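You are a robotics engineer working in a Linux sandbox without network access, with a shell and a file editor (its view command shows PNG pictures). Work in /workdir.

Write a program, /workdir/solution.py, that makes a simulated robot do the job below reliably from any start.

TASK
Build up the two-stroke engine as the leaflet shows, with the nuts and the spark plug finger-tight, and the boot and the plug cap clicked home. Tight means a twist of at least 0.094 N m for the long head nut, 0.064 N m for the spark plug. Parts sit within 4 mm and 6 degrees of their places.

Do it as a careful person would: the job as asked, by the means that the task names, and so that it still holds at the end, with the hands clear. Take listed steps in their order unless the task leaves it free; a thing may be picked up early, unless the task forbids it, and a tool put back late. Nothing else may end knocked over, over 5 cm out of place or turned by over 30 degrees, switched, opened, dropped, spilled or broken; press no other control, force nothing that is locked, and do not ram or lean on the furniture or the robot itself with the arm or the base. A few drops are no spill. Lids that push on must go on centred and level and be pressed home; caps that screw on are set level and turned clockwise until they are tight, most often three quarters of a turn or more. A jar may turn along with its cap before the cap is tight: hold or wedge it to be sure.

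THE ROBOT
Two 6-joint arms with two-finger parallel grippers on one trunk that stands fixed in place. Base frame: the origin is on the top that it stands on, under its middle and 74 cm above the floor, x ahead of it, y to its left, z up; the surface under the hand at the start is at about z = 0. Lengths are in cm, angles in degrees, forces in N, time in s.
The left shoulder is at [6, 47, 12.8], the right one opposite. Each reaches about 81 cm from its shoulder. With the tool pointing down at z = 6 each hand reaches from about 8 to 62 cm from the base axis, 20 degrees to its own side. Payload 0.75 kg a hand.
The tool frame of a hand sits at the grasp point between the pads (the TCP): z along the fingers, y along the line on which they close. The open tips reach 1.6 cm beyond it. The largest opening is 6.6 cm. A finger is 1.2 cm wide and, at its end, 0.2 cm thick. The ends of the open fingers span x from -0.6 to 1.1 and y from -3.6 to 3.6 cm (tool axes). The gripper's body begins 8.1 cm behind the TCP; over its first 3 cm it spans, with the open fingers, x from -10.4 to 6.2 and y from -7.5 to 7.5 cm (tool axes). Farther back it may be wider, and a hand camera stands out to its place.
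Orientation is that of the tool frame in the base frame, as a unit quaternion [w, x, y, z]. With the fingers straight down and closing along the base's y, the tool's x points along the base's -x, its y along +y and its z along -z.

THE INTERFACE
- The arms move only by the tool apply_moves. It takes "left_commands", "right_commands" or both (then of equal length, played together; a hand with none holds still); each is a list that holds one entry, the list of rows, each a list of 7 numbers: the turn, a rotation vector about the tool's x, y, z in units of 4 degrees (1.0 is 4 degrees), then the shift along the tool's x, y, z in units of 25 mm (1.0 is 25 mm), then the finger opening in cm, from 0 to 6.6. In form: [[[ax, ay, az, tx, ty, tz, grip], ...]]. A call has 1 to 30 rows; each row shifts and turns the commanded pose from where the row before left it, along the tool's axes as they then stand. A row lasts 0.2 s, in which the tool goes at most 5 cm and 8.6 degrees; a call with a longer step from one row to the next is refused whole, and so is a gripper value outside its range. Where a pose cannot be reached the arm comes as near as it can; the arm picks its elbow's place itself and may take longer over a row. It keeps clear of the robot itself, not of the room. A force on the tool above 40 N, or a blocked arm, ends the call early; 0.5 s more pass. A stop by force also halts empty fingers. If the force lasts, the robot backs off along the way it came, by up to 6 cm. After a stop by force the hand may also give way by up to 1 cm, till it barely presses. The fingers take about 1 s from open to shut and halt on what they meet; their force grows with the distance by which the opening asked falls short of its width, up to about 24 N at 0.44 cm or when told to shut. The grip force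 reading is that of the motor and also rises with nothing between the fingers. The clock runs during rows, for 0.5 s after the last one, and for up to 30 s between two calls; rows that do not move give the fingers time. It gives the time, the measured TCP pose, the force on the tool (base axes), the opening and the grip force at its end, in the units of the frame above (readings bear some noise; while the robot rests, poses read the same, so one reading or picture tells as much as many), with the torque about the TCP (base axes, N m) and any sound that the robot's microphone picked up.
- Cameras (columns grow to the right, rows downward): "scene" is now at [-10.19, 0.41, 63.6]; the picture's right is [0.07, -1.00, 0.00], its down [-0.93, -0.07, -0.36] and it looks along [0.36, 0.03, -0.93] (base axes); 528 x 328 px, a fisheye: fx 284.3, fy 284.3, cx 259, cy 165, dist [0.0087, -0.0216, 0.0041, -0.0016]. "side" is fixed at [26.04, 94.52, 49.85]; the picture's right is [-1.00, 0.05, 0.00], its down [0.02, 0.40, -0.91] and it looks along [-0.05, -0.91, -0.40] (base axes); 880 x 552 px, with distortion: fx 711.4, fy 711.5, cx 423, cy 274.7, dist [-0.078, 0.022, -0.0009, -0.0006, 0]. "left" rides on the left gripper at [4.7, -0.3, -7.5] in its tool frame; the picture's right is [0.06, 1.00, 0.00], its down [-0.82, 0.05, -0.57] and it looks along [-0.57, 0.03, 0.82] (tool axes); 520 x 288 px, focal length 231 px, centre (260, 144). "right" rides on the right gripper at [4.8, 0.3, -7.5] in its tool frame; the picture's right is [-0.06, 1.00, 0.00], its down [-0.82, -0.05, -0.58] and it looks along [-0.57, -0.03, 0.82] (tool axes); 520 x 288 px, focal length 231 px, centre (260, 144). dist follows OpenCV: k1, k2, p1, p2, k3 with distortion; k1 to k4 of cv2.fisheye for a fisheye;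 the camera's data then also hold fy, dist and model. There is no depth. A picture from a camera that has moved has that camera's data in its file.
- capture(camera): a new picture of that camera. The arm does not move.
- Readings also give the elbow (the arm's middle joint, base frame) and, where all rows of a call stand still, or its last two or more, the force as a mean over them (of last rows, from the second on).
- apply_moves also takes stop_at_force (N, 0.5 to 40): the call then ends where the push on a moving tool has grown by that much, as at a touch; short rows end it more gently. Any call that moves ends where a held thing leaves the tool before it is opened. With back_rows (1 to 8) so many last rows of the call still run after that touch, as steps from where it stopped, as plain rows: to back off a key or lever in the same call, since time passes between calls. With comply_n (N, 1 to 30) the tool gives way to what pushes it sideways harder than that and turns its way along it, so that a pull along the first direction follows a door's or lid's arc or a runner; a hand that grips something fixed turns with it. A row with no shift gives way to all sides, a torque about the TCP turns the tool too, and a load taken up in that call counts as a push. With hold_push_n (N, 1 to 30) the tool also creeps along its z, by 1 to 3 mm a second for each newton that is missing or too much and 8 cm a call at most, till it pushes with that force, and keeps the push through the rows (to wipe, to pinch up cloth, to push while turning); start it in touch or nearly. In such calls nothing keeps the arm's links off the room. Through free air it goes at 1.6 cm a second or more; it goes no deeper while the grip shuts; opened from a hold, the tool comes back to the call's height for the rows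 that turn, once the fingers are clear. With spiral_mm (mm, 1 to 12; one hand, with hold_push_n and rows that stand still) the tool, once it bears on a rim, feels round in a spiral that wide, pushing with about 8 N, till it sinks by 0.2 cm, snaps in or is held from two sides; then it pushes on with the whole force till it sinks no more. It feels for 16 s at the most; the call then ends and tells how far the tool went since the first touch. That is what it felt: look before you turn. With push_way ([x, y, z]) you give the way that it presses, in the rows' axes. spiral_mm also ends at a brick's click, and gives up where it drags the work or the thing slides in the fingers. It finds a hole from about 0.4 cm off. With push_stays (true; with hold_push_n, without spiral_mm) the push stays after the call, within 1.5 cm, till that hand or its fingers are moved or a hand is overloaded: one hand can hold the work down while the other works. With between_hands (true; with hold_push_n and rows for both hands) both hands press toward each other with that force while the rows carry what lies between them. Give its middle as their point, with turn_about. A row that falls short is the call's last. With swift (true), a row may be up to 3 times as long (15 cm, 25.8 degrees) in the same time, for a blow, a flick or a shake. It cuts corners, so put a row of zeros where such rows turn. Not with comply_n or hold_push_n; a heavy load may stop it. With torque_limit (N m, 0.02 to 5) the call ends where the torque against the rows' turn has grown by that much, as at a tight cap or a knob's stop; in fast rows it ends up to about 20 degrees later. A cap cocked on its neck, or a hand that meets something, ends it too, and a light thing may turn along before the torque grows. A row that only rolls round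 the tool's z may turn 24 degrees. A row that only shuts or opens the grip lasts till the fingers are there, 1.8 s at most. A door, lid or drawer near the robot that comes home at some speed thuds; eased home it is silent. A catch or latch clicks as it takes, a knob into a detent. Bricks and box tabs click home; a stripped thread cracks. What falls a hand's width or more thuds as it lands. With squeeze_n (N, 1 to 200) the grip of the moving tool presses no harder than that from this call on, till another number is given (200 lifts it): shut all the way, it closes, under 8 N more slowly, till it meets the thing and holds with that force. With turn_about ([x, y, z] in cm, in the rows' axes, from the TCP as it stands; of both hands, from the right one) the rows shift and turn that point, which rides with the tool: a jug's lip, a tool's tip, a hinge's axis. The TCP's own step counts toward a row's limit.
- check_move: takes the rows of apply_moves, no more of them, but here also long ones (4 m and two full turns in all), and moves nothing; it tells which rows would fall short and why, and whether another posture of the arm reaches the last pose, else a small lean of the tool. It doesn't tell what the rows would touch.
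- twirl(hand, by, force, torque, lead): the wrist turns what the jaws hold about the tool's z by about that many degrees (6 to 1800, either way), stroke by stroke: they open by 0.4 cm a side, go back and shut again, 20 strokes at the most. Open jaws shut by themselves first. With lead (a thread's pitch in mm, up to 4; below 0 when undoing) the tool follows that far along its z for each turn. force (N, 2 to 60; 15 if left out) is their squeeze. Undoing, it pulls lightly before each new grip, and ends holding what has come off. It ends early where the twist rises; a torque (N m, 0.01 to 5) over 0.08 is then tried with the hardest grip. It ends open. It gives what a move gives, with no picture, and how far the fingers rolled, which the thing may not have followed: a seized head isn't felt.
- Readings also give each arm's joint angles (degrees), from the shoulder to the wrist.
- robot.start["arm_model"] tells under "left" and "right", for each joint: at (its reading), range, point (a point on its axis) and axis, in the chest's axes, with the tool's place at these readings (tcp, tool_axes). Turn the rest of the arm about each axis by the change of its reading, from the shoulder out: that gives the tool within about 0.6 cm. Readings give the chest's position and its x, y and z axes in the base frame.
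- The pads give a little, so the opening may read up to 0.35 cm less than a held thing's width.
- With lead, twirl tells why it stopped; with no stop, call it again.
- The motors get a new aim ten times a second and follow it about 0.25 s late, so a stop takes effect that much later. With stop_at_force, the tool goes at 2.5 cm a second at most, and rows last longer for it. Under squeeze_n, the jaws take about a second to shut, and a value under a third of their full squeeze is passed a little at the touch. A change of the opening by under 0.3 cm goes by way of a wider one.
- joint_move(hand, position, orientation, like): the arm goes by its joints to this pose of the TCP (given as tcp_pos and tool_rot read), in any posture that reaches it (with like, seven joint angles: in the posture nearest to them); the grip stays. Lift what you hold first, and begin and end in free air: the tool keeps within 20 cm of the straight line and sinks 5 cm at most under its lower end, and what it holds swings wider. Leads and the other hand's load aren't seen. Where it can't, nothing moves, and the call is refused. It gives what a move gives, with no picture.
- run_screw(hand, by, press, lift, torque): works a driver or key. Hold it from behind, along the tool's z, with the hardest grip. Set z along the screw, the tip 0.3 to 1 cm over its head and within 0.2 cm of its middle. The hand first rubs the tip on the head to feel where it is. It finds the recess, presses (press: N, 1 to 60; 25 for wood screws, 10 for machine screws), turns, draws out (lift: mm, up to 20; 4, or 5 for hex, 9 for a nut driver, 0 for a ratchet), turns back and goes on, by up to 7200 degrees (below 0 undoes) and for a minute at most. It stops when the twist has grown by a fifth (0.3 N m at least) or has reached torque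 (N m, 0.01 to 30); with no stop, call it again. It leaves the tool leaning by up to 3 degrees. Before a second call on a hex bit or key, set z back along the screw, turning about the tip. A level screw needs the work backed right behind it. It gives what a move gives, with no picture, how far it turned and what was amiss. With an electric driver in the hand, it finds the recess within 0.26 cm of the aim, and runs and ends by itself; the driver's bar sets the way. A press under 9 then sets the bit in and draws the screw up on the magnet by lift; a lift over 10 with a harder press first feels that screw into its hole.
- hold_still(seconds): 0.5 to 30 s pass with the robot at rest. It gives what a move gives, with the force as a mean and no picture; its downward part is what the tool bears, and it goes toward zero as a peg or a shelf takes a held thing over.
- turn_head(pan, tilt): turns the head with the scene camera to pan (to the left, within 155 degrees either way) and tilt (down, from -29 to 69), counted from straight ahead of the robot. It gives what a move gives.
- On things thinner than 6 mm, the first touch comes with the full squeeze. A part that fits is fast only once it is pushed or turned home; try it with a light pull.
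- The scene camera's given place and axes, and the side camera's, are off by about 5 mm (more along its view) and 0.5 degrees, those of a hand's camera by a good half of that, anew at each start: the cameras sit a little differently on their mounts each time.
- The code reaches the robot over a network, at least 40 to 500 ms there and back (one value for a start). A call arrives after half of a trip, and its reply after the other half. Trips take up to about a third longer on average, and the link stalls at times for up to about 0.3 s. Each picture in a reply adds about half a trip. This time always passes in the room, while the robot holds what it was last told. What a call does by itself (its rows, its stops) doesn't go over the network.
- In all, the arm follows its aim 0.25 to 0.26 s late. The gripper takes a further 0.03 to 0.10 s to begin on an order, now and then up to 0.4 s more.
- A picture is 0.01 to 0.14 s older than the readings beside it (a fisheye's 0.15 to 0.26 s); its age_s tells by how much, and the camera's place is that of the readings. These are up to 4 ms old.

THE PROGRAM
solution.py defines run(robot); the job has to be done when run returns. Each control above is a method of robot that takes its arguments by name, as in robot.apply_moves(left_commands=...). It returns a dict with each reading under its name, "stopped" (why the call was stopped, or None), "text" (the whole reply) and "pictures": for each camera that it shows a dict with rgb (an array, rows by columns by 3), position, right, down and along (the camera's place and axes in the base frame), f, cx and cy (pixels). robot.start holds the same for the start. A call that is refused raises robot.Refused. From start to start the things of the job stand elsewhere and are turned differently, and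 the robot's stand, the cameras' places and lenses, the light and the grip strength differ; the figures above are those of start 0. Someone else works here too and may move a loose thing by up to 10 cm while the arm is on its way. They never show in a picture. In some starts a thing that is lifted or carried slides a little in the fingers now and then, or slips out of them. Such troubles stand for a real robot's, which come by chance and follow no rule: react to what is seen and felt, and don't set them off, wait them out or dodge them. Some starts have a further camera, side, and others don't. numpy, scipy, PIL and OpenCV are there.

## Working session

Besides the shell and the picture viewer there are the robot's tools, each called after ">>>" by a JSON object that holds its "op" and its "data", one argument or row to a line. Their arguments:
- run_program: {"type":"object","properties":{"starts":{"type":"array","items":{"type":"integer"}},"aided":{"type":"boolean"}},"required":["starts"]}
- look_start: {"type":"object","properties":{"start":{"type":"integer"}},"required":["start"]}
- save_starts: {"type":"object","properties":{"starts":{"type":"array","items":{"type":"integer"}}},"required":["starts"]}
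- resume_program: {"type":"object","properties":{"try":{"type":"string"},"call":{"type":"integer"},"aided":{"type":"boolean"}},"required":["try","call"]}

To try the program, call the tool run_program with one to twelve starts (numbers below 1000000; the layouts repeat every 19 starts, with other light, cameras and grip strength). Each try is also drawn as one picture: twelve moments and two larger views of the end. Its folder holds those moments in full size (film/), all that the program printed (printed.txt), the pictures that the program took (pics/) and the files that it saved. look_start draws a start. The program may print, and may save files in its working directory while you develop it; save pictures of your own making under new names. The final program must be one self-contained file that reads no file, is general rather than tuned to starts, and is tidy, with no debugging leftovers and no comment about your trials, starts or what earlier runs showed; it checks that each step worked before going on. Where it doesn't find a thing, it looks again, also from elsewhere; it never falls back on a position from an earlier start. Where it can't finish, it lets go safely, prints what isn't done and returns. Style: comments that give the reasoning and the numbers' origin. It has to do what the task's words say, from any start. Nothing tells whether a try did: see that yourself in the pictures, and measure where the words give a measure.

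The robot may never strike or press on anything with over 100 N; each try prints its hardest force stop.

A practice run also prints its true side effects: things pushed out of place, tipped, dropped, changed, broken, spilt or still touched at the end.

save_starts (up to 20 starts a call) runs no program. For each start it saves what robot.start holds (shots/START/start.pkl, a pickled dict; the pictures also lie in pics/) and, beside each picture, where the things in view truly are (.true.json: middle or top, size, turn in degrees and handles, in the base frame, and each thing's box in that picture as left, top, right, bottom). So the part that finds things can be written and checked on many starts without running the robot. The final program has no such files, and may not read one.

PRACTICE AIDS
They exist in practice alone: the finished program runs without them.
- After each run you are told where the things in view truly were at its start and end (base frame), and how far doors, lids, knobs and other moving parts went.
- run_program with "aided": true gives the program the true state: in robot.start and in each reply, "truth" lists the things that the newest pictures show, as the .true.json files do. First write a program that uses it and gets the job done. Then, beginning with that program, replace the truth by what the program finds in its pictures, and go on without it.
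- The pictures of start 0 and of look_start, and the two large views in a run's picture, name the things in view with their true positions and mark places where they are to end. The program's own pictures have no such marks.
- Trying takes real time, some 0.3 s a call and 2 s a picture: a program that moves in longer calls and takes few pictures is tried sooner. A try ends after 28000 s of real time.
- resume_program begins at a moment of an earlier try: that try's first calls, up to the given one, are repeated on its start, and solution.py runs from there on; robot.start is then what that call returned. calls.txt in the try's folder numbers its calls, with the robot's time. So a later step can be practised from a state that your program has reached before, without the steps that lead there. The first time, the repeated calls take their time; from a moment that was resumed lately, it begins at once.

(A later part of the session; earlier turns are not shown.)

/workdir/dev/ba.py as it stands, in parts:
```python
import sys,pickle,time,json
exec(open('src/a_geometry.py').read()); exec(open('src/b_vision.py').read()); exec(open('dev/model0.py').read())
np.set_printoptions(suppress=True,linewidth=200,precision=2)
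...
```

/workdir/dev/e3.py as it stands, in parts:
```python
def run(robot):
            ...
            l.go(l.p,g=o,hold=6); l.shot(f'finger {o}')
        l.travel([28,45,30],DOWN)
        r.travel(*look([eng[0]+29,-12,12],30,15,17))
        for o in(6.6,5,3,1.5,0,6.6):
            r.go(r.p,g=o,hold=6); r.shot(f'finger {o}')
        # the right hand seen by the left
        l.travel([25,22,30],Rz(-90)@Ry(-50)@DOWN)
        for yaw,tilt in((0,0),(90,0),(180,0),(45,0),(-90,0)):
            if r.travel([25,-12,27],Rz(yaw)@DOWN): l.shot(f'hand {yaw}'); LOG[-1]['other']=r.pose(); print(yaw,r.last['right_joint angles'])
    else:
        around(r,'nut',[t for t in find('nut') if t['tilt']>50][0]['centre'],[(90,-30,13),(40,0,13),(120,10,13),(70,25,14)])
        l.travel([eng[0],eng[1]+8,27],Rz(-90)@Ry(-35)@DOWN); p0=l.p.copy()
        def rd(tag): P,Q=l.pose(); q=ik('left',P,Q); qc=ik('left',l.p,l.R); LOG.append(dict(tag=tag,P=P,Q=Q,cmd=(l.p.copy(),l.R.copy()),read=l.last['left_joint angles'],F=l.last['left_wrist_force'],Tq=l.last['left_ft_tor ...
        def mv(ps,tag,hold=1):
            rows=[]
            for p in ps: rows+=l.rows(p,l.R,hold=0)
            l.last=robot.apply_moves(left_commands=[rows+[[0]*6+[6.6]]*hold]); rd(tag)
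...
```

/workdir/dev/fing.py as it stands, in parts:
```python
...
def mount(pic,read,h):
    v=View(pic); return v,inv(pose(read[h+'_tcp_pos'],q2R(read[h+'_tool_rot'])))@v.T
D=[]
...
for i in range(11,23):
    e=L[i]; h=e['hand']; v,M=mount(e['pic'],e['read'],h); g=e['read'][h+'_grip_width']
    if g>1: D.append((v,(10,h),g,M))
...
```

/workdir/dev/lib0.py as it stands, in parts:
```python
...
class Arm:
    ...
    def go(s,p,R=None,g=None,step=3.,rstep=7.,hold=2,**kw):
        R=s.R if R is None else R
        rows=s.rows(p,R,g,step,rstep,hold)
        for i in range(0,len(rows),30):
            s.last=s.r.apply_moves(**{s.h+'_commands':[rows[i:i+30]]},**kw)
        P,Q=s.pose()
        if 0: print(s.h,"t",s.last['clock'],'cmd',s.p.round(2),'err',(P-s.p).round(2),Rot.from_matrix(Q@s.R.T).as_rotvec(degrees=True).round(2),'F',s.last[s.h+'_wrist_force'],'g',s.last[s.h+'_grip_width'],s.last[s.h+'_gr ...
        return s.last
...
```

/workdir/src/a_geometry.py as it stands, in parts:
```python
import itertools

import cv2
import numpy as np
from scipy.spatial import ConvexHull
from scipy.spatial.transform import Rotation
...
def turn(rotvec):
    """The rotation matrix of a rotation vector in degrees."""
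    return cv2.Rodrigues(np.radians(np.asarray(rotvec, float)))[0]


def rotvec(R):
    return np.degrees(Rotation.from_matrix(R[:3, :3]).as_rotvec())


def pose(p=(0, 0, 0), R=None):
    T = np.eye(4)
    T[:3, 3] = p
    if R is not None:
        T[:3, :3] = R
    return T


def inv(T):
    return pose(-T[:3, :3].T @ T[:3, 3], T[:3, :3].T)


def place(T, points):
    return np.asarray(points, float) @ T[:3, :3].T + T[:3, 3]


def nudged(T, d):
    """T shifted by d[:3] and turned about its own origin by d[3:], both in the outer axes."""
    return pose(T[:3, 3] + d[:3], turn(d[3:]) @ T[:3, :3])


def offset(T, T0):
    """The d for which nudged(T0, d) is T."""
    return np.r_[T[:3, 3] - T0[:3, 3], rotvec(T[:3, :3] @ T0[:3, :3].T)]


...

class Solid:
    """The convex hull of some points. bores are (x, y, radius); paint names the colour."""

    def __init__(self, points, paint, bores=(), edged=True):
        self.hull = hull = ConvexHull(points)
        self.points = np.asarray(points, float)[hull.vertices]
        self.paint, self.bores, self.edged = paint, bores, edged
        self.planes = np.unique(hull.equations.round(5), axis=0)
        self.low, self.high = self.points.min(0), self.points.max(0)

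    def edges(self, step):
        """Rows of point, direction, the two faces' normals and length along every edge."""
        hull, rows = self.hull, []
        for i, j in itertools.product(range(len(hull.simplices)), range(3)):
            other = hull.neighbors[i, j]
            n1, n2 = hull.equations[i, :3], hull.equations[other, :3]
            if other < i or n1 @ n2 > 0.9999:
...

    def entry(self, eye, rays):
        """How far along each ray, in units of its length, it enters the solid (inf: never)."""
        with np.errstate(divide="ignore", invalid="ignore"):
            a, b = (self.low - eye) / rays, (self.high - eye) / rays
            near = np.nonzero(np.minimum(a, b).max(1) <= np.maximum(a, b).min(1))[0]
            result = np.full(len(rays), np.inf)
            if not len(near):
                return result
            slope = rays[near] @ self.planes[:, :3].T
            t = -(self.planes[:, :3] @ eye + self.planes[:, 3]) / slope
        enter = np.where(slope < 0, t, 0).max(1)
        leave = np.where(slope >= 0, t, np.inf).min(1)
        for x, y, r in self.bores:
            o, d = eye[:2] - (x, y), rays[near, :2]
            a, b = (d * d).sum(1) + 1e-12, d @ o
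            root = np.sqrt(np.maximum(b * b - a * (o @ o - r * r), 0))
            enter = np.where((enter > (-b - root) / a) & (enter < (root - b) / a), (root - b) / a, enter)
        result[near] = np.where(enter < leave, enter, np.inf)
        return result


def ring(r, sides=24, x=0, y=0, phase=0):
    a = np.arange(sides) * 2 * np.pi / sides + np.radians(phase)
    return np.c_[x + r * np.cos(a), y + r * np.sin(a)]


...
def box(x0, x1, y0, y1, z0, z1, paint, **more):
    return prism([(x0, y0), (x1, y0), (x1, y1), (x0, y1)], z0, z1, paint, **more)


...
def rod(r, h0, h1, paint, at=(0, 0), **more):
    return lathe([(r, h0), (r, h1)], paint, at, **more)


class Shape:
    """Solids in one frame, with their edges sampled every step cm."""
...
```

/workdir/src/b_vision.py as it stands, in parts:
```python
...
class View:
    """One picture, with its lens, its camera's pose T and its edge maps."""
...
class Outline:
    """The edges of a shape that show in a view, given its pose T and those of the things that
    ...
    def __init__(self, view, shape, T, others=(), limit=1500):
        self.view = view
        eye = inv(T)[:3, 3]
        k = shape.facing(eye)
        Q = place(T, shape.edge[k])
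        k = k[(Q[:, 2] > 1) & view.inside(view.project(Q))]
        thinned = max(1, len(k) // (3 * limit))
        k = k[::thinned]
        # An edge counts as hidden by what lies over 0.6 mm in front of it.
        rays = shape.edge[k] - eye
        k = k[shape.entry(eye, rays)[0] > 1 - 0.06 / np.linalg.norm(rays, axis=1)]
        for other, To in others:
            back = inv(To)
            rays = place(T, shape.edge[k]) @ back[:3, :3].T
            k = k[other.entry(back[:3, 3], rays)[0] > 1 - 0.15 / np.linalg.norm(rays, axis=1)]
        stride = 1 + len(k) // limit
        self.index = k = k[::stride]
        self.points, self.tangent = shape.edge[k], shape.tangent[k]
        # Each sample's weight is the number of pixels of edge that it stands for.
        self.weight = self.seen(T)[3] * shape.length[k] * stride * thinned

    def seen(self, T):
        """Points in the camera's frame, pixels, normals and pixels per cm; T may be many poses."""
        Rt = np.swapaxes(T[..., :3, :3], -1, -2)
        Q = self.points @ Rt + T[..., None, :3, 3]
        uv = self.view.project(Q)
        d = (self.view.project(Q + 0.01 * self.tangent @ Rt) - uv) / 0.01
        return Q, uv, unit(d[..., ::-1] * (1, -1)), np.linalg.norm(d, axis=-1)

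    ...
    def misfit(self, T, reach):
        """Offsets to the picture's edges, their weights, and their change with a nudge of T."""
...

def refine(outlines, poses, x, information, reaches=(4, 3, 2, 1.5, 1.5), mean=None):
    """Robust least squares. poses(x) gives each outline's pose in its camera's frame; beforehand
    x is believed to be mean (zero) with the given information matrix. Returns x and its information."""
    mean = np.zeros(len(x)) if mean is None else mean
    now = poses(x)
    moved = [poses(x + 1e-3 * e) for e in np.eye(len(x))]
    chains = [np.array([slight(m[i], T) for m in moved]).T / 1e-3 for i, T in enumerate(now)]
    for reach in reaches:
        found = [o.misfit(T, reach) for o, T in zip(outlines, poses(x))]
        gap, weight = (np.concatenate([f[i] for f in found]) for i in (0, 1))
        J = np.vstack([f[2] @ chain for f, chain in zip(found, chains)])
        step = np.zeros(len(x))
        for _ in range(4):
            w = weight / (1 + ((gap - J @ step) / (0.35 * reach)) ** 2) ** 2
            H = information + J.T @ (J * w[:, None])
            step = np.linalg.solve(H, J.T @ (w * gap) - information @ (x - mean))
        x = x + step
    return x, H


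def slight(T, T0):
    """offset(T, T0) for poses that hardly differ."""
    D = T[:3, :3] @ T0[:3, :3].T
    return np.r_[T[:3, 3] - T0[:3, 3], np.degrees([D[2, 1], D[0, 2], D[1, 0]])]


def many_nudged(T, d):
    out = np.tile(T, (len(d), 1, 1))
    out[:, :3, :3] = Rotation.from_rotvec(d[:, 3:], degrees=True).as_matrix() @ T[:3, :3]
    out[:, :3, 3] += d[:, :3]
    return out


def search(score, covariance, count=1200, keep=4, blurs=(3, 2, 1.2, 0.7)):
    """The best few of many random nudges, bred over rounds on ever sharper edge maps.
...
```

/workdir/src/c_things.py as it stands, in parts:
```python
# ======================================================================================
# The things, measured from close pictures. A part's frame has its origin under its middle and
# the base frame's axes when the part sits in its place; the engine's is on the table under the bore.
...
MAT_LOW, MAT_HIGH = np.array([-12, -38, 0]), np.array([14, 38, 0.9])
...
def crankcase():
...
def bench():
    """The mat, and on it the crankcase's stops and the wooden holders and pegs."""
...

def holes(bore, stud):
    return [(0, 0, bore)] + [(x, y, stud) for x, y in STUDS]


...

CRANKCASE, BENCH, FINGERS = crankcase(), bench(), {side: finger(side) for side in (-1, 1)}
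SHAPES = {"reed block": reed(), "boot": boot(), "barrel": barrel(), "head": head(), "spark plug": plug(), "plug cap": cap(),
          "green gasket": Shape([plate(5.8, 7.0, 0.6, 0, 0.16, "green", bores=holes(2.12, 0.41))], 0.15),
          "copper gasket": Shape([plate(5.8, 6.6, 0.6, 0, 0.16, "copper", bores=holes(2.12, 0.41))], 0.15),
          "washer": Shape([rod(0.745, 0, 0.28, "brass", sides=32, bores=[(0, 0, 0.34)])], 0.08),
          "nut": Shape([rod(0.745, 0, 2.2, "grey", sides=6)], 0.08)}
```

```bash
cd /workdir; python - <<'E'
s=open('src/c_things.py').read()
s=s.replace('''def holes(bore, stud):''','''def leaflet():
    """An A3 card that leans back by 30 degrees on its stand; its origin is at the lower edge."""
    face = [(x, y, z) for y in (-21.2, 21.2) for x, z in ((0, 0.18), (15.24, 26.3), (15.26, 26.29), (0.02, 0.17))]
    return Shape([Solid(face, "grey"), box(0.3, 17, -21.2, 21.2, 0, 0.2, "grey", edged=False),
                  Solid([(x, y, z) for y in (-19, 19) for x, z in ((0.5, 0.1), (17, 0.1), (13, 21))], "grey", edged=False)], 0.4)


def holes(bore, stud):''')
s=s.replace("CRANKCASE, BENCH, FINGERS = crankcase(), bench(), {side: finger(side) for side in (-1, 1)}","CRANKCASE, BENCH, LEAFLET, FINGERS = crankcase(), bench(), leaflet(), {side: finger(side) for side in (-1, 1)}")
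open('src/c_things.py','w').write(s)
s=open('src/a_geometry.py').read()
s=s.replace('''    def entry(self, eye, rays):
        """How far along each ray''','''    def skin(self, spacing):
        """Points all over the surface, at most about spacing apart, corners first."""
        points = [self.points]
        for corners in self.hull.points[self.hull.simplices]:
            a, b, c = corners[np.argsort(-np.linalg.norm(corners[[1, 2, 0]] - corners[[2, 0, 1]], axis=1))]
            u, v = np.meshgrid(*(np.linspace(0, 1, 2 + int(2 * np.linalg.norm(p - a) / spacing)) for p in (b, c)))
            u, v = u[u + v < 1.001], v[u + v < 1.001]
            points.append(a + np.outer(u, b - a) + np.outer(v, c - a))
        return thinned(np.vstack(points), spacing)

    def entry(self, eye, rays):
        """How far along each ray''')
s=s.replace('''class Solid:''','''def thinned(points, spacing):
    """The first of the points in each cube of that size."""
    return points[np.sort(np.unique(np.floor(points / spacing), axis=0, return_index=True)[1])]


class Solid:''')
s=s.replace('''        self.low, self.high = self.points.min(0), self.points.max(0)

    def facing''','''        self.low, self.high = self.points.min(0), self.points.max(0)
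        self.middle, self.radius = (self.low + self.high) / 2, np.linalg.norm(self.high - self.low) / 2

    @functools.cache
    def skin(self, spacing):
        return thinned(np.vstack([s.skin(spacing) for s in self.solids]), spacing)

    def facing''')
s=s.replace("import itertools\n","import functools\nimport itertools\n").replace("from scipy.spatial import ConvexHull","from scipy.spatial import ConvexHull, cKDTree")
open('src/a_geometry.py','w').write(s)
s=open('src/b_vision.py').read()
s=s.replace("thinned = max(1","sparse = max(1").replace("k[::thinned]","k[::sparse]").replace("stride * thinned","stride * sparse")
s=s.replace("k = shape.facing(eye)\n","k = shape.facing(eye)\n        k = k[shape.length[k] > 0]\n")
i=s.index("def refine("); j=s.index("def slight(")
s=s[:i]+'''def refine(outline, T, d, information, reaches):
    """Robust least squares for the nudge d that lays T's outline on the picture's edges, when
    it is believed beforehand to be zero with that information. Returns d and its information."""
    for reach in reaches:
        gap, weight, J = outline.misfit(nudged(T, d), reach)
        step = np.zeros(6)
        for _ in range(4):
            w = weight / (1 + ((gap - J @ step) / (0.35 * reach)) ** 2) ** 2
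            H = information + J.T @ (J * w[:, None])
            step = np.linalg.solve(H, J.T @ (w * gap) - information @ d)
        d = d + step
    return d, H


'''+s[j:]
open('src/b_vision.py','w').write(s)
E
cat > src/d_belief.py <<'E'


# ======================================================================================
# What is known: one Kalman filter over the things' poses and the arms' and cameras' errors.
# ======================================================================================

def spread(shift, tilt, rise=None, yaw=None):
    """The covariance of a nudge from its deviations; those along and about z may differ."""
    return np.diag([shift, shift, shift if rise is None else rise, tilt, tilt, tilt if yaw is None else yaw]) ** 2.0


class Unknown:
    """A pose, or six joint angles, with its six rows in the filter."""

    def __init__(self, belief, value, covariance):
        self.belief, self.rows = belief, np.arange(6) + len(belief.covariance)
        belief.covariance = np.pad(belief.covariance, (0, 6))
        belief.unknowns.append(self)
        self.reset(value, covariance)

    @property
    def covariance(self):
        return self.belief.covariance[np.ix_(self.rows, self.rows)]

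    def reset(self, value, covariance):
        self.value = value
        self.loosen(covariance, keep=0)

    def loosen(self, covariance, keep=1.0):
        """Add doubt, after scaling the old error by keep."""
        self.belief.covariance[self.rows] *= keep
        self.belief.covariance[:, self.rows] *= keep
        self.belief.covariance[np.ix_(self.rows, self.rows)] += covariance

    def shifted(self, d):
        return self.value + d if self.value.ndim == 1 else nudged(self.value, d)


class Belief:
    def __init__(self):
        self.unknowns, self.covariance = [], np.zeros((0, 0))

    def linear(self, chain, unknowns):
        """The pose chain(), its change with the unknowns that it depends on, and its covariance."""
        T, J = chain(), np.zeros((6, len(self.covariance)))
        for unknown in unknowns:
            value = unknown.value
            for row, d in zip(unknown.rows, 1e-4 * np.eye(6)):
                unknown.value = unknown.shifted(d)
                J[:, row] = slight(chain(), T) / 1e-4
                unknown.value = value
        return T, J, J @ self.covariance @ J.T

    def learn(self, chain, unknowns, d, H):
        """Take in a fit which found chain() to be nudged by d, with the information H in all."""
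        T0, J, covariance = self.linear(chain, unknowns)
        gained, values = H - np.linalg.inv(covariance), [u.value for u in self.unknowns]
        change, reached = np.zeros(len(self.covariance)), np.zeros(6)
        # The first errors are some degrees, too much for one linear step.
        for _ in range(1 + 2 * (np.abs(d).max() > 0.3)):
            if change.any():
                T, J, covariance = self.linear(chain, unknowns)
                reached = offset(T, T0)
            gain = self.covariance @ J.T @ np.linalg.inv(np.eye(6) + gained @ covariance)
            change = gain @ (H @ d - gained @ (reached - J @ change))
            for unknown, value in zip(self.unknowns, values):
                unknown.value = value
                unknown.value = unknown.shifted(change[unknown.rows])
        self.covariance = self.covariance - gain @ gained @ J @ self.covariance
        self.covariance = (self.covariance + self.covariance.T) / 2


class Thing(Unknown):
    """A thing with its pose: in the base frame, or in the tool's frame while a hand holds it."""

    def __init__(self, belief, name, shape, T, covariance):
        super().__init__(belief, T, covariance)
        self.name, self.shape, self.hand, self.built_in = name, shape, None, False

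    @property
    def T(self):
        return self.hand.tool() @ self.value if self.hand else self.value

    @property
    def middle(self):
        return place(self.T, self.shape.middle)
E
cat > src/e_arm.py <<'E'


# ======================================================================================
# An arm. Its joints stick, so it is steered joint by joint, each aim leading by the friction.
# ======================================================================================

# From the arm's model: shoulder to elbow (set off by CROOK degrees), on to the wrist, on to the TCP.
UPPER_ARM, CROOK, FOREARM, HAND = 30.594, 11.31, 30.0, 20.0
# The joints' ranges, less a margin and less the stretched elbow and straight wrist.
JOINT_LOW, JOINT_HIGH = np.array([[-170, -99, 28, -168, 12, -169], [170, 66, 170, 168, 122, 169]])
DOWN = np.diag([-1.0, 1, -1])
WIDE = 6.6


def about(axis, degrees):
    """Rotation matrices about one axis for any number of angles."""
    K = np.cross(np.eye(3), axis)
    a = np.radians(degrees)[..., None, None]
    return np.eye(3) + np.sin(a) * K + (1 - np.cos(a)) * (K @ K)


def forward(shoulder, q):
    """The tool's poses and the elbow's places for joint angles q (..., 6)."""
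    waist = about(Z, q[..., 0])
    elbow = shoulder + UPPER_ARM * (waist @ about(Y, q[..., 1] + CROOK))[..., 2]
    forearm = waist @ about(Y, q[..., 1] + q[..., 2])
    T = np.tile(np.eye(4), (*q.shape[:-1], 1, 1))
    T[..., :3, :3] = forearm @ about(Z, q[..., 3]) @ about(Y, q[..., 4]) @ about(Z, q[..., 5])
    T[..., :3, 3] = elbow + FOREARM * forearm[..., 2] + HAND * T[..., :3, 2]
    return T, elbow


def inverse(shoulder, T):
    """Joint angles, elbow up, for the tool's poses T (..., 4, 4); out of reach it is stretched."""
    def arc(y, x):
        return np.degrees(np.arctan2(y, x))

    def corner(side, other, opposite):
        return np.degrees(np.arccos(np.clip((side ** 2 + other ** 2 - opposite ** 2) / (2 * side * other), -1, 1)))
    x, y, z = np.moveaxis(T[..., :3, 3] - HAND * T[..., :3, 2] - shoulder, -1, 0)
    reach, lean = np.sqrt(x * x + y * y + z * z), arc(np.hypot(x, y), z)
    upper, fore = lean - corner(UPPER_ARM, reach, FOREARM) - CROOK, lean + corner(FOREARM, reach, UPPER_ARM)
    M = np.swapaxes(about(Z, arc(y, x)) @ about(Y, fore), -1, -2) @ T[..., :3, :3]
    return np.stack([arc(y, x), upper, fore - upper, arc(M[..., 1, 2], M[..., 0, 2]),
                     arc(np.hypot(M[..., 0, 2], M[..., 1, 2]), M[..., 2, 2]), arc(M[..., 2, 1], -M[..., 2, 0])], -1)


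def leeway(q):
    """Degrees to the nearest joint's limit; below zero the angles cannot be taken up."""
    return np.minimum(q - JOINT_LOW, JOINT_HIGH - q).min(-1)


def read_pose(reply, side):
    w, x, y, z = reply[side + "_tool_rot"]
    return pose(reply[side + "_tcp_pos"], Rotation.from_quat([x, y, z, w]).as_matrix())


class Arm:
    def __init__(self, robot, side, belief):
        self.robot, self.side, self.load = robot, side, None
        self.shoulder = np.array([6, 47 if side == "left" else -47, 12.8])
        # The true hand is off its readings by a constant error in each joint, a shift of the
        # base, and a small rest that changes with the posture. The camera sits a little off, too.
        self.errors = Unknown(belief, np.zeros(6), 1.8 ** 2 * np.eye(6))
        self.base = Unknown(belief, np.eye(4), spread(0.25, 0.03))
        self.rest = Unknown(belief, np.zeros(6), spread(0.05, 0.12))
        camera = View(robot.start["pictures"][side]).T
        self.mount = Unknown(belief, inv(read_pose(robot.start, side)) @ camera, spread(0.3, 0.35))
        self.unknowns = [self.errors, self.base, self.rest, self.mount]
        # A moving joint trails its aim by friction; sag is the part that has no direction.
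        self.friction, self.sag = np.array([0.3, 0.5, 0.55, 0.25, 0.25, 0.35]), np.zeros(6)
        self.q, self.grip = None, WIDE
        self.note(robot.start)
        self.aim, self.adrift = self.q, True

    def note(self, reply):
        """Take the joint angles from a reply; the TCP's reading is the finer one and trims them."""
        self.reply, self.width = reply, reply[self.side + "_grip_width"]
        self.force, self.torque = (np.array(reply[self.side + key]) for key in ("_wrist_force", "_ft_torque"))
        q = np.delete(reply[self.side + "_joint angles"], 2)
        if self.side == "left":
            q = q * (-1, 1, 1, -1, 1, -1)
        T = forward(self.shoulder, q)[0]
        weights = 1 / np.array([0.015] * 3 + [0.06] * 3)
        J, gap = self.jacobian(q, np.zeros(3)) * weights[:, None], offset(read_pose(reply, self.side), T) * weights
        q = q + np.linalg.solve(J.T @ J + np.eye(6) / 0.04 ** 2, J.T @ gap)
        if self.q is not None:
            keep = np.exp(-np.linalg.norm(q - self.q) / 25)
            self.rest.value = self.rest.value * keep
            self.rest.loosen((1 - keep ** 2) * spread(0.05, 0.12), keep)
        self.q = q

    def jacobian(self, q, point):
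        """The nudge of a point of the tool for one degree of each joint."""
        T = forward(self.shoulder, q + np.vstack([np.zeros(6), 1e-4 * np.eye(6)]))[0] @ pose(point)
        return np.array([slight(moved, T[0]) for moved in T[1:]]).T / 1e-4

    def tool(self):
        """The true pose of the tool, as far as it is known."""
        return nudged(self.base.value @ forward(self.shoulder, self.q + self.errors.value)[0], self.rest.value)

    def camera(self):
        return self.tool() @ self.mount.value

    def joints(self, T):
        """The readings at which the tool truly has the pose or poses T."""
        T = np.array(T)
        T[..., :3, 3] -= self.rest.value[:3]
        T[..., :3, :3] = turn(-self.rest.value[3:]) @ T[..., :3, :3]
        return inverse(self.shoulder, inv(self.base.value) @ T) - self.errors.value

    def send(self, aims, **options):
        """Play one row for each aim, more where a step is too long. False if it was cut short."""
        rows = []
        for aim in aims:
            ends = forward(self.shoulder, np.array([self.aim, aim]))[0]
            d = offset(ends[1], ends[0])
            parts = 1 + int(max(np.linalg.norm(d[:3]) / 4.6, np.linalg.norm(d[3:]) / 8))
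            T = forward(self.shoulder, np.linspace(self.aim, aim, parts + 1))[0]
            for step in np.linalg.inv(T[:-1]) @ T[1:]:
                rows.append([*map(float, rotvec(step) / 4), *map(float, step[:3, 3] / 2.5), float(self.grip)])
            self.aim = aim
        for i in range(0, len(rows), 30):
            reply = self.robot.apply_moves(**{self.side + "_commands": [rows[i:i + 30]]}, **options)
            self.note(reply)
            if reply["stopped"] or "short" in reply["text"]:
                # The robot has put its aim somewhere near the hand, we don't know just where.
                self.aim, self.adrift = self.q, True
                return False
        return True

    def sync(self):
        """In free air, a joint move to where the hand is makes its aim known again."""
        T = forward(self.shoulder, self.q)[0]
        x, y, z, w = Rotation.from_matrix(T[:3, :3]).as_quat()
        self.aim, self.adrift, self.sag = self.q, False, np.zeros(6)
        self.note(self.robot.joint_move(hand=self.side, position=T[:3, 3].tolist(), orientation=[w, x, y, z]))

    def follow(self, path, free=True, **options):
        """Take the joints through path, a row for each entry, and end with no lead left, so that
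        they do not creep on. In free air the miss at the end teaches the friction."""
        start, path = self.q, np.array(path)
        steps = np.diff(path, axis=0, prepend=[start])
        way = np.sign(steps) * (np.abs(steps) > 0.003)
        aims = path + self.sag + way * self.friction
        done = self.send([*aims, aims[-1], path[-1] + self.sag], **options)
        if done and free:
            sliding = (way[-1] * (self.q - path[-min(len(path), 4)] + steps[-min(len(path), 4)]) > 0.25)
            miss = np.clip(path[-1] - self.q, -0.4, 0.4) * sliding
            self.sag = self.sag + 0.3 * miss
            self.friction = np.clip(self.friction + 0.2 * miss * way[-1], 0.1, 1.2)
        return done

    def line(self, T, speed=1.0, **options):
        """Move the tool straight to T by speed cm a row, slowing at the end."""
        here = self.tool()
        d = offset(T, here)
        count = 1 + int(1.5 * max(np.linalg.norm(d[:3]), np.linalg.norm(d[3:]) / 4) / speed)
        shares = np.sin(np.linspace(0, np.pi / 2, count + 1)[1:])
        return self.follow(self.joints(many_nudged(here, np.outer(shares, d))), **options)

    def settle(self, T, point, tolerance, tries=6):
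        """Bring a point of the tool, and its axes, to where they are in T. tolerance holds six
        lengths and angles that count alike. A joint that is moved ends some 0.07 degrees off,
        so each try moves only those joints whose move is expected to do more good than harm."""
        for _ in range(tries):
            gap = offset(T @ pose(point), self.tool() @ pose(point)) / tolerance
            J = self.jacobian(self.q + self.errors.value, point) / np.array(tolerance)[:, None]
            best, change = gap @ gap - 0.5, None
            for chosen in list(itertools.product((0, 1), repeat=6))[1:]:
                step = np.linalg.lstsq(J * chosen, gap, rcond=None)[0]
                loss = ((gap - J @ step) ** 2).sum() + ((0.07 * J * chosen) ** 2).sum()
                if loss < best:
                    best, change = loss, step * chosen
            if change is None or not self.follow([self.q + 0.7 * change, self.q + change]):
                break
        return offset(T @ pose(point), self.tool() @ pose(point))

    def jaws(self, opening, **options):
        self.grip = float(np.clip(opening, 0, WIDE))
        return self.send([self.aim] * 2, **options)
E
cat > src/f_scene.py <<'E'


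# ======================================================================================
# The scene: looking at the things, and moving a hand among them without touching any.
# ======================================================================================

def hand_points():
    """Points on the gripper and a finger, each with the radius that covers the gaps between them."""
    def cover(solid, spacing, radius):
        points = solid.skin(spacing)
        return np.c_[points, np.full(len(points), radius)]
    body = [box(-1.8, 2.1, -7.6, 7.6, -10.3, -7.9, "grey"), box(-3.6, 3.2, -2.3, 2.3, -14, -9, "grey"),
            box(-11, -4, -2.7, 2.7, -14, -11.5, "grey"), box(-9.6, -7, -2.7, 2.7, -11.5, -9.9, "grey"),
            box(-3, 3, -3, 3, -22, -14, "grey")]
    body = [cover(solid, 1.6, 0.8) for solid in body] + [cover(box(2.5, 6.1, -0.9, 0.9, -9.2, -7.2, "grey"), 0.7, 0.3)]
    fine, coarse = cover(FINGERS[1].solids[0], 0.3, 0.1), cover(FINGERS[1].solids[0], 0.8, 0.3)
    return np.vstack(body), np.vstack([fine[fine[:, 2] > -0.2], coarse[coarse[:, 2] <= -0.2],
                                       cover(box(-2.5, 2.5, 0.6, 2.7, -7.5, -4.2, "grey"), 1.1, 0.5)])


BODY_POINTS, FINGER_POINTS = hand_points()
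# The robot's own fixed parts: the head's mast on its foot, and each arm's base with its box behind.
MAST = Shape([rod(5.3, 0, 7, "grey", edged=False), Solid([(x - 0.16 * z, y, z) for z in (5, 64) for x, y in ring(3)], "grey")], 5)
ARM_BASE = Shape([rod(10.5, 0, 1.5, "grey", sides=8), rod(7, 0, 8, "grey"), rod(5, 8, 15, "grey"), box(-20, 0, -4.5, 4.5, 0, 5, "grey")], 5)


class Room:
    """The obstacles for one arm at one moment, leaving out some things."""

    def __init__(self, scene, arm, without=()):
        self.arm, self.bench = arm, inv(scene.bench.T)
        other = scene.other(arm)
        clouds = [place(t.T, t.shape.skin(0.8 if t.shape is LEAFLET else 0.3)) for t in scene.things
                  if t not in (scene.bench, arm.load, *without)]
        wood = BENCH.skin(0.3)
        clouds += [place(scene.bench.T, wood[wood[:, 2] > 1]), MAST.skin(1.0)]
        clouds += [ARM_BASE.skin(1.0) + a.shoulder * (1, 1, 0) for a in (arm, other)]
        self.tree = cKDTree(np.vstack(clouds))
        self.other = cKDTree(self.points(other, other.q[None], other.width, None)[0][0])

    @staticmethod
    def points(arm, q, opening, load):
        """Points on the forearm, the hand and what it holds (a shape and its pose), with their radii."""
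        finger = FINGER_POINTS + (0, opening / 2, 0, 0)
        local = [BODY_POINTS, finger, finger * (1, -1, 1, 1)]
        if load:
            skin = place(load[1], load[0].skin(0.7))
            local.append(np.c_[skin, np.full(len(skin), 0.2)])
        local = np.vstack(local)
        T, elbow = forward(arm.shoulder, q + arm.errors.value)
        wrist = T[:, :3, 3] - HAND * T[:, :3, 2]
        forearm = elbow[:, None] + (wrist - elbow)[:, None] * np.linspace(0, 1, 13)[:, None]
        points = np.concatenate([local[:, :3] @ np.swapaxes(T[:, :3, :3], 1, 2) + T[:, None, :3, 3], forearm], 1)
        return place(arm.base.value, points), np.r_[local[:, 3], np.full(13, 3.8)]

    def clearance(self, q, opening, load=None, enough=2.5):
        """The gap between the arm and everything else at each of the joint angles q (n, 6)."""
        points, radii = self.points(self.arm, q, opening, load)
        gap = np.empty(points.shape[:2])
        for part, radius in ((slice(None, -13), 0.8), (slice(-13, None), 3.8)):
            gap[:, part] = self.tree.query(points[:, part], distance_upper_bound=enough + radius)[0]
        on_bench = place(self.bench, points)
        beside = np.maximum(np.maximum(MAT_LOW - on_bench, on_bench - MAT_HIGH)[..., :2].max(-1), 0)
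        over_mat = on_bench[..., 2] - MAT_HIGH[2]
        floor = np.minimum(on_bench[..., 2], np.where(beside > 0, np.hypot(beside, np.maximum(over_mat, 0)), over_mat))
        gap = (np.minimum(gap, floor) - radii).min(1)
        return np.minimum(np.minimum(gap, enough), self.other.query(points[:, ::5], distance_upper_bound=11)[0].min(1) - 8)

    def route(self, goal, margin):
        """Corners of a way in joint space to goal that keeps the margin, or None. Near its two
        ends it may come as close as they are. It tries straight, then over the top, then at random."""
        arm, rng = self.arm, np.random.default_rng(1)
        load = arm.load and (arm.load.shape, arm.load.value)
        ends = np.array([arm.q, goal])
        gaps = self.clearance(ends, arm.width, load, margin)

        def free(a, b):
            q = np.linspace(a, b, 2 + int(travel(a, b) / max(margin, 1.5)))
            need = np.minimum(margin, (gaps - 0.15 + 0.15 * travel(q[:, None], ends)).min(1))
            return all((self.clearance(q[i::4], arm.width, load, margin) >= need[i::4]).all() for i in range(min(4, len(q))))

        def raised(q, height):
            T = forward(arm.shoulder, q)[0]
            higher = inverse(arm.shoulder, pose(height * Z) @ T)
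            return higher if leeway(higher) > 0 else np.clip(q - (0, 1.3 * height, 0, 0, 0, 0), JOINT_LOW, JOINT_HIGH)

        def shortened(way):
            if len(way) < 3:
                return way
            last = next(i for i in range(len(way) - 1, 0, -1) if i == 1 or free(way[0], way[i]))
            return way[:1] + shortened(way[last:])
        if free(*ends):
            return list(ends)
        trees = [[[q]] for q in ends]
        for attempt in range(400):
            mine, theirs = trees[attempt % 2], trees[1 - attempt % 2]
            if attempt < 8:
                way, target = mine[-1], raised(mine[0][0], 5 + 6 * (attempt // 2))
            else:
                target = ends[0] + rng.random() * (ends[1] - ends[0]) + rng.normal(size=6) * (20, 25, 25, 20, 20, 25) - (0, 15, 0, 0, 0, 0)
                target = np.clip(target, JOINT_LOW, JOINT_HIGH)
                way = min(mine, key=lambda w: travel(w[-1], target))
                target = way[-1] + (target - way[-1]) * min(1, 30 / travel(way[-1], target))
            if free(way[-1], target):
                mine.append(way + [target])
                for meeting in sorted(theirs, key=lambda w: travel(w[-1], target))[:3]:
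                    if free(target, meeting[-1]):
                        whole = mine[-1] + meeting[::-1]
                        return shortened(whole[::-1] if attempt % 2 else whole)
        return None


def travel(a, b):
    """About how many cm the hand moves between two sets of joint angles."""
    return np.linalg.norm((a - b) * (0.9, 0.9, 0.7, 0.4, 0.45, 0.22), axis=-1)


class Scene:
    def __init__(self, robot):
        self.robot, self.belief, self.things = robot, Belief(), []
        self.arms = [Arm(robot, side, self.belief) for side in ("left", "right")]
        self.bench = self.crankcase = None
        self.margin = 5.0    # until the arms are calibrated

    def other(self, arm):
        return self.arms[arm is self.arms[0]]

    def add(self, name, shape, T, covariance):
        self.things.append(Thing(self.belief, name, shape, T, covariance))
        return self.things[-1]

    def go(self, arm, goal, speed=4.0):
        """Take the arm round the obstacles to the joint angles goal. False if it didn't get there."""
        way = Room(self, arm).route(goal, self.margin)
        if way is None:
            return False
        if arm.adrift:
            arm.sync()
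        path = []
        for a, b in zip(way, way[1:]):
            # Speed up and slow down within about three rows.
            count = 3 + int(max(travel(a, b) / speed, np.abs(a - b).max() / (2 * speed)))
            pace = np.minimum(np.minimum(np.arange(count), np.arange(count)[::-1]) + 0.5, 2.5).cumsum()
            path += list(a + np.outer(pace / pace[-1], b - a))
        return arm.follow(path)

    def look(self, arm, first=(), fingers=False):
        """Take a picture with the hand's camera and learn from every known thing in it.
        Returns the view, whose scores tell how well each thing was borne out."""
        view = View(self.robot.capture(camera=arm.side)["pictures"][arm.side])
        self.study(view, arm, first, fingers)
        return view

    def study(self, view, arm, first=(), fingers=False):
        jaws = {side: lambda side=side: inv(arm.mount.value) @ pose((0, side * arm.width / 2, 0)) for side in FINGERS}
        if fingers:
            for side, chain in jaws.items():
                self.measure(view, FINGERS[side], chain, [arm.mount], [])
        view.scores = {}

        def chain_of(thing):
            if thing.hand is arm:
                return lambda: inv(arm.mount.value) @ thing.value
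            return lambda: inv(arm.camera()) @ thing.T

        def size(thing):
            return thing.shape.radius / np.linalg.norm(place(chain_of(thing)(), thing.shape.middle))
        # Big, well-known things come first: they fix the camera for the small ones.
        known = [t for t in self.things if t is not arm.load and t not in first]
        order = sorted(known, key=lambda t: (t is not self.crankcase, t is not self.bench, -size(t)))
        for thing in [t for t in [arm.load] if t] + order + [t for t in first if t is not arm.load]:
            if size(thing) > 0.015:
                others = [(FINGERS[side], chain()) for side, chain in jaws.items()]
                others += [(t.shape, chain_of(t)()) for t in self.things if t is not thing]
                thing.loosen(spread(0.005, 0.01) * (thing is not self.bench))
                unknowns = [thing, arm.mount] if thing.hand is arm else [thing, *arm.unknowns]
                view.scores[thing] = self.measure(view, thing.shape, chain_of(thing), unknowns, others)
        view.T = arm.camera()
        view.fingers = [(FINGERS[side], chain()) for side, chain in jaws.items()]

    def measure(self, view, shape, chain, unknowns, others):
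        """Fit a shape whose pose in the camera's frame is chain(). Returns the share of its
        outline that was found, or None if too little of it can be seen."""
        outline = Outline(view, shape, chain(), others, 800)
        if outline.weight.sum() < 25:
            return None
        T, _, covariance = self.belief.linear(chain, unknowns)
        information = np.linalg.inv(covariance)
        J = outline.misfit(T, 1)[2]
        doubt = np.sqrt(np.average(((J @ covariance) * J).sum(1), weights=outline.weight))    # in pixels
        if outline.weight.sum() < 20 * doubt:
            return None
        starts = [np.zeros(6)]
        if doubt > 1:
            rough = Outline(view, shape, T, others, 150)
            starts += list(search(lambda d, blur: rough.score(many_nudged(T, d), blur), covariance, keep=3))
        fits = [refine(outline, T, d, information, (2.5, 2, 1.5)) for d in starts]
        d, H = max(fits, key=lambda fit: outline.score(nudged(T, fit[0])) - 0.004 * fit[0] @ information @ fit[0])
        if doubt > 1:
            outline = Outline(view, shape, nudged(T, d), others, 800)
            d, H = refine(outline, T, d, information, (2, 1.5, 1.5))
        score = float(outline.score(nudged(T, d)))
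        if score > 0.25:
            self.belief.learn(chain, unknowns, d, H)
        return score
E
cat > dev/t.py <<'E'
exec(open('dev/dv.py').read())
print(len(BODY_POINTS),len(FINGER_POINTS))
L=pickle.load(open('runs/004_start0/log.pkl','rb')); cams,B,P=pickle.load(open('dev/ba0.pkl','rb'))
class R: start=pickle.load(open('shots/0/start.pkl','rb'))
S=Scene(R); E=pose((19.8,1.2,0))
S.bench=S.add('bench',BENCH,E,spread(.5,.01,.01,.5)); S.crankcase=S.add('crankcase',CRANKCASE,E,spread(.5,.05,.02,.5))
S.add('leaflet',LEAFLET,E@pose((20.16,-3.6,0)),spread(1,.1,.05,1))
nm=dict(green='green gasket',copper='copper gasket',plug='spark plug',cap='plug cap',reed='reed block',w0='washer',w1='washer',w2='washer',w3='washer',nut0='nut',nut1='nut',nut2='nut',nut3='nut')
rng=np.random.default_rng(0); T0={}
for k,T in B.items():
    if k in('crank','bench'): continue
    T=T@(pose((0,0,3.2),turn(180*X)) if k=='boot' else np.eye(4)); t=S.add(k,SHAPES[nm.get(k,k)],nudged(T,rng.normal(size=6)*[.2,.2,.05,1,1,4]),spread(.3,2,.1,6)); T0[t]=T
for i in [26,34,27,35,24,32]+list(range(0,63,3)):
    e=L[i]; a=S.arms[e['hand']=='right']; a.note(e['read']); v=View(e['pic']); t0=time.time(); pre=offset(a.camera(),cams[i])
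    S.study(v,a,fingers=True); print(i,a.side[0],round(time.time()-t0,2),pre,offset(a.camera(),cams[i]),{t.name:round(s,2) for t,s in v.scores.items() if s is not None})
for a in S.arms: print(a.errors.value,offset(a.base.value,np.eye(4)),a.mount.value[:3,3])
for t,T in T0.items(): print(t.name,offset(t.T,T),np.sqrt(np.diag(t.covariance)))
t0=time.time(); r=Room(S,S.arms[0]); print(time.time()-t0,r.tree.n); t0=time.time(); r=Room(S,S.arms[0]); print(time.time()-t0); t0=time.time(); print(r.clearance(np.tile(S.arms[0].q,(20,1)),6.6),time.time()-t0)
E
python dev/t.py
```

```text
400 194
26 l 4.01 [ 0.38 -0.09  0.14  1.06 -1.99 -0.45] [-0.03  0.09 -0.09 -0.17 -0.15  0.08] {'crankcase': 0.61, 'bench': 0.71, 'leaflet': 0.91, 'barrel': 0.41, 'head': 0.4, 'plug': 0.29, 'boot': 0.79, 'cap': 0.75, 'nut2': 0.34, 'nut1': 0.4, 'w0': 0.39, 'w1': 0.3, 'nut3': 0.37, 'w2': -0.01, 'w3': 0.29}
34 r 1.48 [ 0.03  0.01  0.54 -0.39  1.23  0.55] [ 0.1   0.17  0.37 -0.47  0.22 -0.12] {'crankcase': 0.62, 'bench': 0.75, 'leaflet': 0.9, 'barrel': 0.48, 'head': 0.57, 'green': 0.84, 'copper': 0.67, 'boot': 0.72, 'nut0': 0.42, 'nut2': 0.39}
27 l 1.08 [ 0.07  0.12 -0.13 -0.28  0.21 -0.04] [ 0.13  0.09  0.02 -0.07  0.06  0.02] {'crankcase': 0.68, 'bench': 0.73, 'leaflet': 0.9, 'barrel': 0.46, 'head': 0.32, 'copper': 0.8, 'reed': 0.76, 'nut2': 0.4, 'nut0': 0.35, 'w0': 0.6, 'w1': 0.46}
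35 r 1.11 [ 0.31  0.36  0.25 -0.17  0.79 -0.13] [ 0.2   0.1   0.07 -0.14  0.19  0.08] {'crankcase': 0.68, 'bench': 0.73, 'leaflet': 0.9, 'barrel': 0.42, 'reed': 0.75, 'plug': 0.44, 'boot': 0.56, 'nut0': 0.31, 'nut2': 0.38, 'w0': 0.76, 'w1': 0.64}
24 l 1.31 [ 0.04  0.16 -0.1  -0.07 -0.1   0.09] [ 0.06  0.02 -0.09 -0.13 -0.16  0.09] {'crankcase': 0.61, 'bench': 0.62, 'leaflet': 0.72, 'head': 0.11, 'boot': 0.84, 'plug': 0.24, 'cap': 0.72, 'nut2': 0.47, 'w0': 0.28, 'nut1': 0.21, 'w1': 0.09, 'nut3': 0.36}
32 r 0.93 [ 0.06 -0.01  0.04 -0.23  0.02 -0.09] [ 0.09 -0.    0.05 -0.07 -0.01  0.02] {'crankcase': 0.59, 'bench': 0.71, 'leaflet': 0.9, 'barrel': 0.32, 'reed': 0.77, 'copper': 0.55, 'boot': 0.71, 'nut0': 0.45, 'nut2': 0.46}
0 l 0.64 [ 0.03 -0.03 -0.11  0.02 -0.21 -0.02] [ 0.02 -0.06  0.02  0.27 -0.09  0.05] {'bench': 0.61, 'barrel': 0.53, 'green': 0.93, 'copper': 0.72}
3 l 0.41 [ 0.07  0.01 -0.05  0.09  0.02  0.04] [ 0.04  0.03  0.03  0.   -0.1  -0.09] {'bench': 0.81, 'barrel': 0.68, 'copper': 0.88}
6 l 0.8 [ 0.02  0.08  0.03  0.09 -0.42  0.04] [ 0.03  0.03  0.09  0.13 -0.09  0.09] {'crankcase': 0.58, 'bench': 0.65, 'leaflet': 0.91, 'barrel': 0.59, 'reed': 0.67, 'head': 0.35, 'boot': 0.56, 'plug': 0.19, 'nut2': 0.41, 'cap': 0.73, 'nut0': 0.36, 'nut1': 0.44, 'nut3': 0.32}
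9 l 0.51 [0.05 0.02 0.   0.07 0.02 0.04] [ 0.09  0.05  0.06 -0.04  0.05  0.03] {'crankcase': 0.8, 'bench': 0.73, 'leaflet': 0.91, 'barrel': 0.8, 'copper': 0.9, 'green': 0.52, 'reed': 0.75, 'boot': 0.54}
12 l 0.62 [-0.07 -0.03  0.    0.03 -0.27  0.13] [-0.01  0.04 -0.   -0.02 -0.15  0.09] {'crankcase': 0.62, 'bench': 0.6, 'barrel': 0.42, 'reed': 0.76, 'cap': 0.61, 'w0': -0.04, 'w1': 0.04, 'w2': -0.08}
15 l 0.67 [ 0.1   0.06  0.01 -0.11  0.03  0.06] [0.07 0.01 0.06 0.01 0.11 0.17] {'crankcase': 0.51, 'bench': 0.74, 'barrel': 0.68, 'green': 0.84, 'copper': 0.82, 'reed': 0.6}
18 l 0.78 [-0.    0.07 -0.01 -0.09 -0.2   0.13] [ 0.    0.06  0.04 -0.14 -0.14  0.1 ] {'crankcase': 0.7, 'bench': 0.8, 'leaflet': 0.79, 'barrel': 0.5, 'head': 0.4, 'boot': 0.81, 'plug': 0.24, 'nut0': 0.52, 'w0': 0.41, 'w1': 0.26, 'w2': -0.08, 'w3': 0.11}
21 l 0.51 [ 0.03  0.05  0.   -0.13 -0.11  0.19] [ 0.03  0.02  0.04 -0.02 -0.03  0.11] {'crankcase': 0.63, 'bench': 0.83, 'leaflet': 0.84, 'reed': 0.82, 'nut2': 0.5, 'cap': 0.54}
24 l 0.7 [ 0.02  0.04  0.02  0.02 -0.02  0.08] [ 0.05  0.    0.03 -0.01 -0.04  0.05] {'crankcase': 0.62, 'bench': 0.69, 'leaflet': 0.89, 'head': 0.14, 'boot': 0.84, 'plug': 0.24, 'cap': 0.74, 'nut2': 0.48, 'w0': 0.32, 'nut1': 0.27, 'w1': 0.11, 'nut3': 0.39}
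27 l 0.71 [ 0.1  -0.07  0.08  0.02  0.08  0.03] [ 0.09 -0.01  0.07  0.02  0.03  0.07] {'crankcase': 0.68, 'bench': 0.74, 'leaflet': 0.9, 'barrel': 0.46, 'head': 0.33, 'copper': 0.79, 'reed': 0.76, 'nut2': 0.4, 'nut0': 0.4, 'w0': 0.6, 'w1': 0.47}
30 l 0.64 [ 0.08 -0.03  0.08  0.07  0.02  0.05] [ 0.08 -0.03  0.07  0.04  0.01  0.06] {'crankcase': 0.68, 'bench': 0.72, 'leaflet': 0.89, 'barrel': 0.46, 'head': 0.34, 'reed': 0.74, 'nut2': 0.37, 'nut0': 0.48, 'w0': 0.67, 'w1': 0.49}
33 r 0.66 [-0.02 -0.    0.04  0.02 -0.11 -0.13] [ 0.06  0.04  0.04 -0.05 -0.02  0.  ] {'crankcase': 0.61, 'bench': 0.73, 'leaflet': 0.92, 'barrel': 0.42, 'green': 0.68, 'reed': 0.45, 'boot': 0.75}
36 r 0.78 [ 0.07 -0.05  0.08 -0.04 -0.04  0.05] [ 0.07 -0.04  0.01  0.07 -0.04  0.1 ] {'crankcase': 0.58, 'bench': 0.75, 'leaflet': 0.74, 'barrel': 0.51, 'head': 0.58, 'reed': 0.77, 'green': 0.85, 'plug': 0.45, 'boot': 0.74, 'nut0': 0.39, 'nut2': 0.19, 'nut1': 0.33}
39 r 0.67 [ 0.03  0.03  0.    0.08 -0.04  0.03] [ 0.08  0.01  0.04 -0.03 -0.01  0.07] {'crankcase': 0.69, 'bench': 0.83, 'leaflet': 0.88, 'head': 0.72, 'barrel': 0.53, 'reed': 0.62, 'green': 0.33, 'boot': 0.71, 'nut0': 0.57}
42 r 0.54 [ 0.06  0.01  0.1  -0.12 -0.01  0.23] [ 0.1   0.04  0.05 -0.15  0.09  0.11] {'crankcase': 0.83, 'bench': 0.77, 'plug': 0.57, 'w1': 0.89, 'w0': 0.74}
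45 r 0.66 [-0.01  0.03  0.07  0.02 -0.28  0.05] [ 0.01  0.    0.09 -0.02 -0.26 -0.03] {'crankcase': 0.67, 'bench': 0.68, 'w2': 0.83, 'w1': 0.71, 'reed': 0.57, 'w0': 0.56}
48 r 0.48 [-0.    0.03  0.03 -0.12 -0.05 -0.1 ] [ 0.06  0.01  0.03 -0.01 -0.08  0.02] {'crankcase': 0.74, 'bench': 0.85, 'leaflet': 0.85, 'head': 0.72}
51 r 0.96 [ 0.05  0.02 -0.01 -0.05  0.07  0.02] [ 0.07  0.03  0.05 -0.1   0.    0.04] {'crankcase': 0.63, 'bench': 0.67, 'leaflet': 0.51, 'head': 0.55, 'plug': 0.54, 'barrel': 0.52, 'reed': 0.33, 'boot': 0.7, 'nut0': 0.47, 'w1': 0.8, 'nut2': 0.51}
54 r 0.76 [ 0.05 -0.03  0.13 -0.12  0.23  0.13] [ 0.06  0.02  0.16 -0.12  0.25 -0.03] {'bench': 0.75, 'leaflet': 0.63, 'head': 0.7, 'plug': 0.65, 'nut1': 0.51}
57 r 0.54 [ 0.03 -0.17  0.45 -0.27  0.54  0.09] [ 0.03 -0.15  0.46 -0.18  0.5   0.1 ] {'bench': 0.84, 'cap': 0.79, 'nut3': 0.48, 'nut1': 0.63}
60 r 0.48 [-0.04 -0.23  0.17  0.26  0.21  0.16] [-0.04 -0.23  0.19  0.24  0.11  0.16] {'bench': 0.66, 'leaflet': 0.13, 'head': 0.4, 'nut1': 0.66}
[ 0.77 -0.   -0.16 -2.4  -0.38 -0.34] [-0.13  0.24 -0.05 -0.    0.    0.  ] [ 4.82 -0.49 -7.39]
[ 0.33  0.11  0.35 -1.18 -0.7   0.5 ] [-0.01  0.1   0.12 -0.02 -0.02  0.  ] [ 5.04  0.13 -7.38]
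w0 [ 0.03  0.03  0.05  0.39 -0.19  1.66] [0.07 0.07 0.02 1.21 1.47 5.37]
w1 [ 0.03  0.04  0.   -0.53  0.07  0.01] [0.08 0.07 0.02 0.88 0.91 4.91]
w2 [-0.02  0.07 -0.06 -0.07  0.41 -1.74] [0.09 0.08 0.06 1.03 1.02 4.56]
w3 [ 0.1   0.1   0.01  1.44 -0.69  1.4 ] [0.15 0.19 0.1  1.99 1.99 6.  ]
green [ 0.03  0.05 -0.1  -0.16 -0.   -0.01] [0.11 0.07 0.02 0.25 0.38 0.16]
copper [ 0.03  0.06 -0.11  0.17 -0.1   0.02] [0.11 0.07 0.02 0.15 0.13 0.18]
barrel [0.02 0.06 0.05 0.11 0.21 0.14] [0.09 0.07 0.02 0.07 0.08 0.13]
head [0.06 0.05 0.02 0.02 0.22 0.05] [0.07 0.08 0.01 0.06 0.1  0.13]
reed [ 0.02  0.05 -0.   -0.11 -0.31 -0.06] [0.09 0.08 0.02 0.16 0.14 0.2 ]
boot [ 0.04  0.03  0.07  0.5   0.28 -0.37] [0.08 0.08 0.02 1.49 0.29 0.28]
plug [ 0.04  0.04  0.03 -0.25  0.09 -0.42] [0.08 0.07 0.02 0.17 0.15 1.03]
cap [ 0.06  0.11  0.1  -0.9  -0.63  3.75] [0.11 0.13 0.06 1.55 0.77 4.76]
nut0 [ 0.05  0.03  0.01 -0.25 -0.19  1.18] [0.07 0.08 0.03 0.74 0.7  1.64]
nut1 [ 0.06 -0.03 -0.01 -0.18  0.22  0.14] [0.09 0.07 0.02 0.42 0.42 0.89]
nut2 [ 0.06  0.05  0.01  0.39 -0.33  2.21] [0.07 0.08 0.03 0.78 0.7  1.53]
nut3 [ 0.09  0.03 -0.03  0.25  0.36  1.54] [0.11 0.08 0.08 1.11 1.04 3.13]
1.371392011642456 53676
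0.016279935836791992
[2.5 2.5 2.5 2.5 2.5 2.5 2.5 2.5 2.5 2.5 2.5 2.5 2.5 2.5 2.5 2.5 2.5 2.5 2.5 2.5] 0.03828859329223633
```

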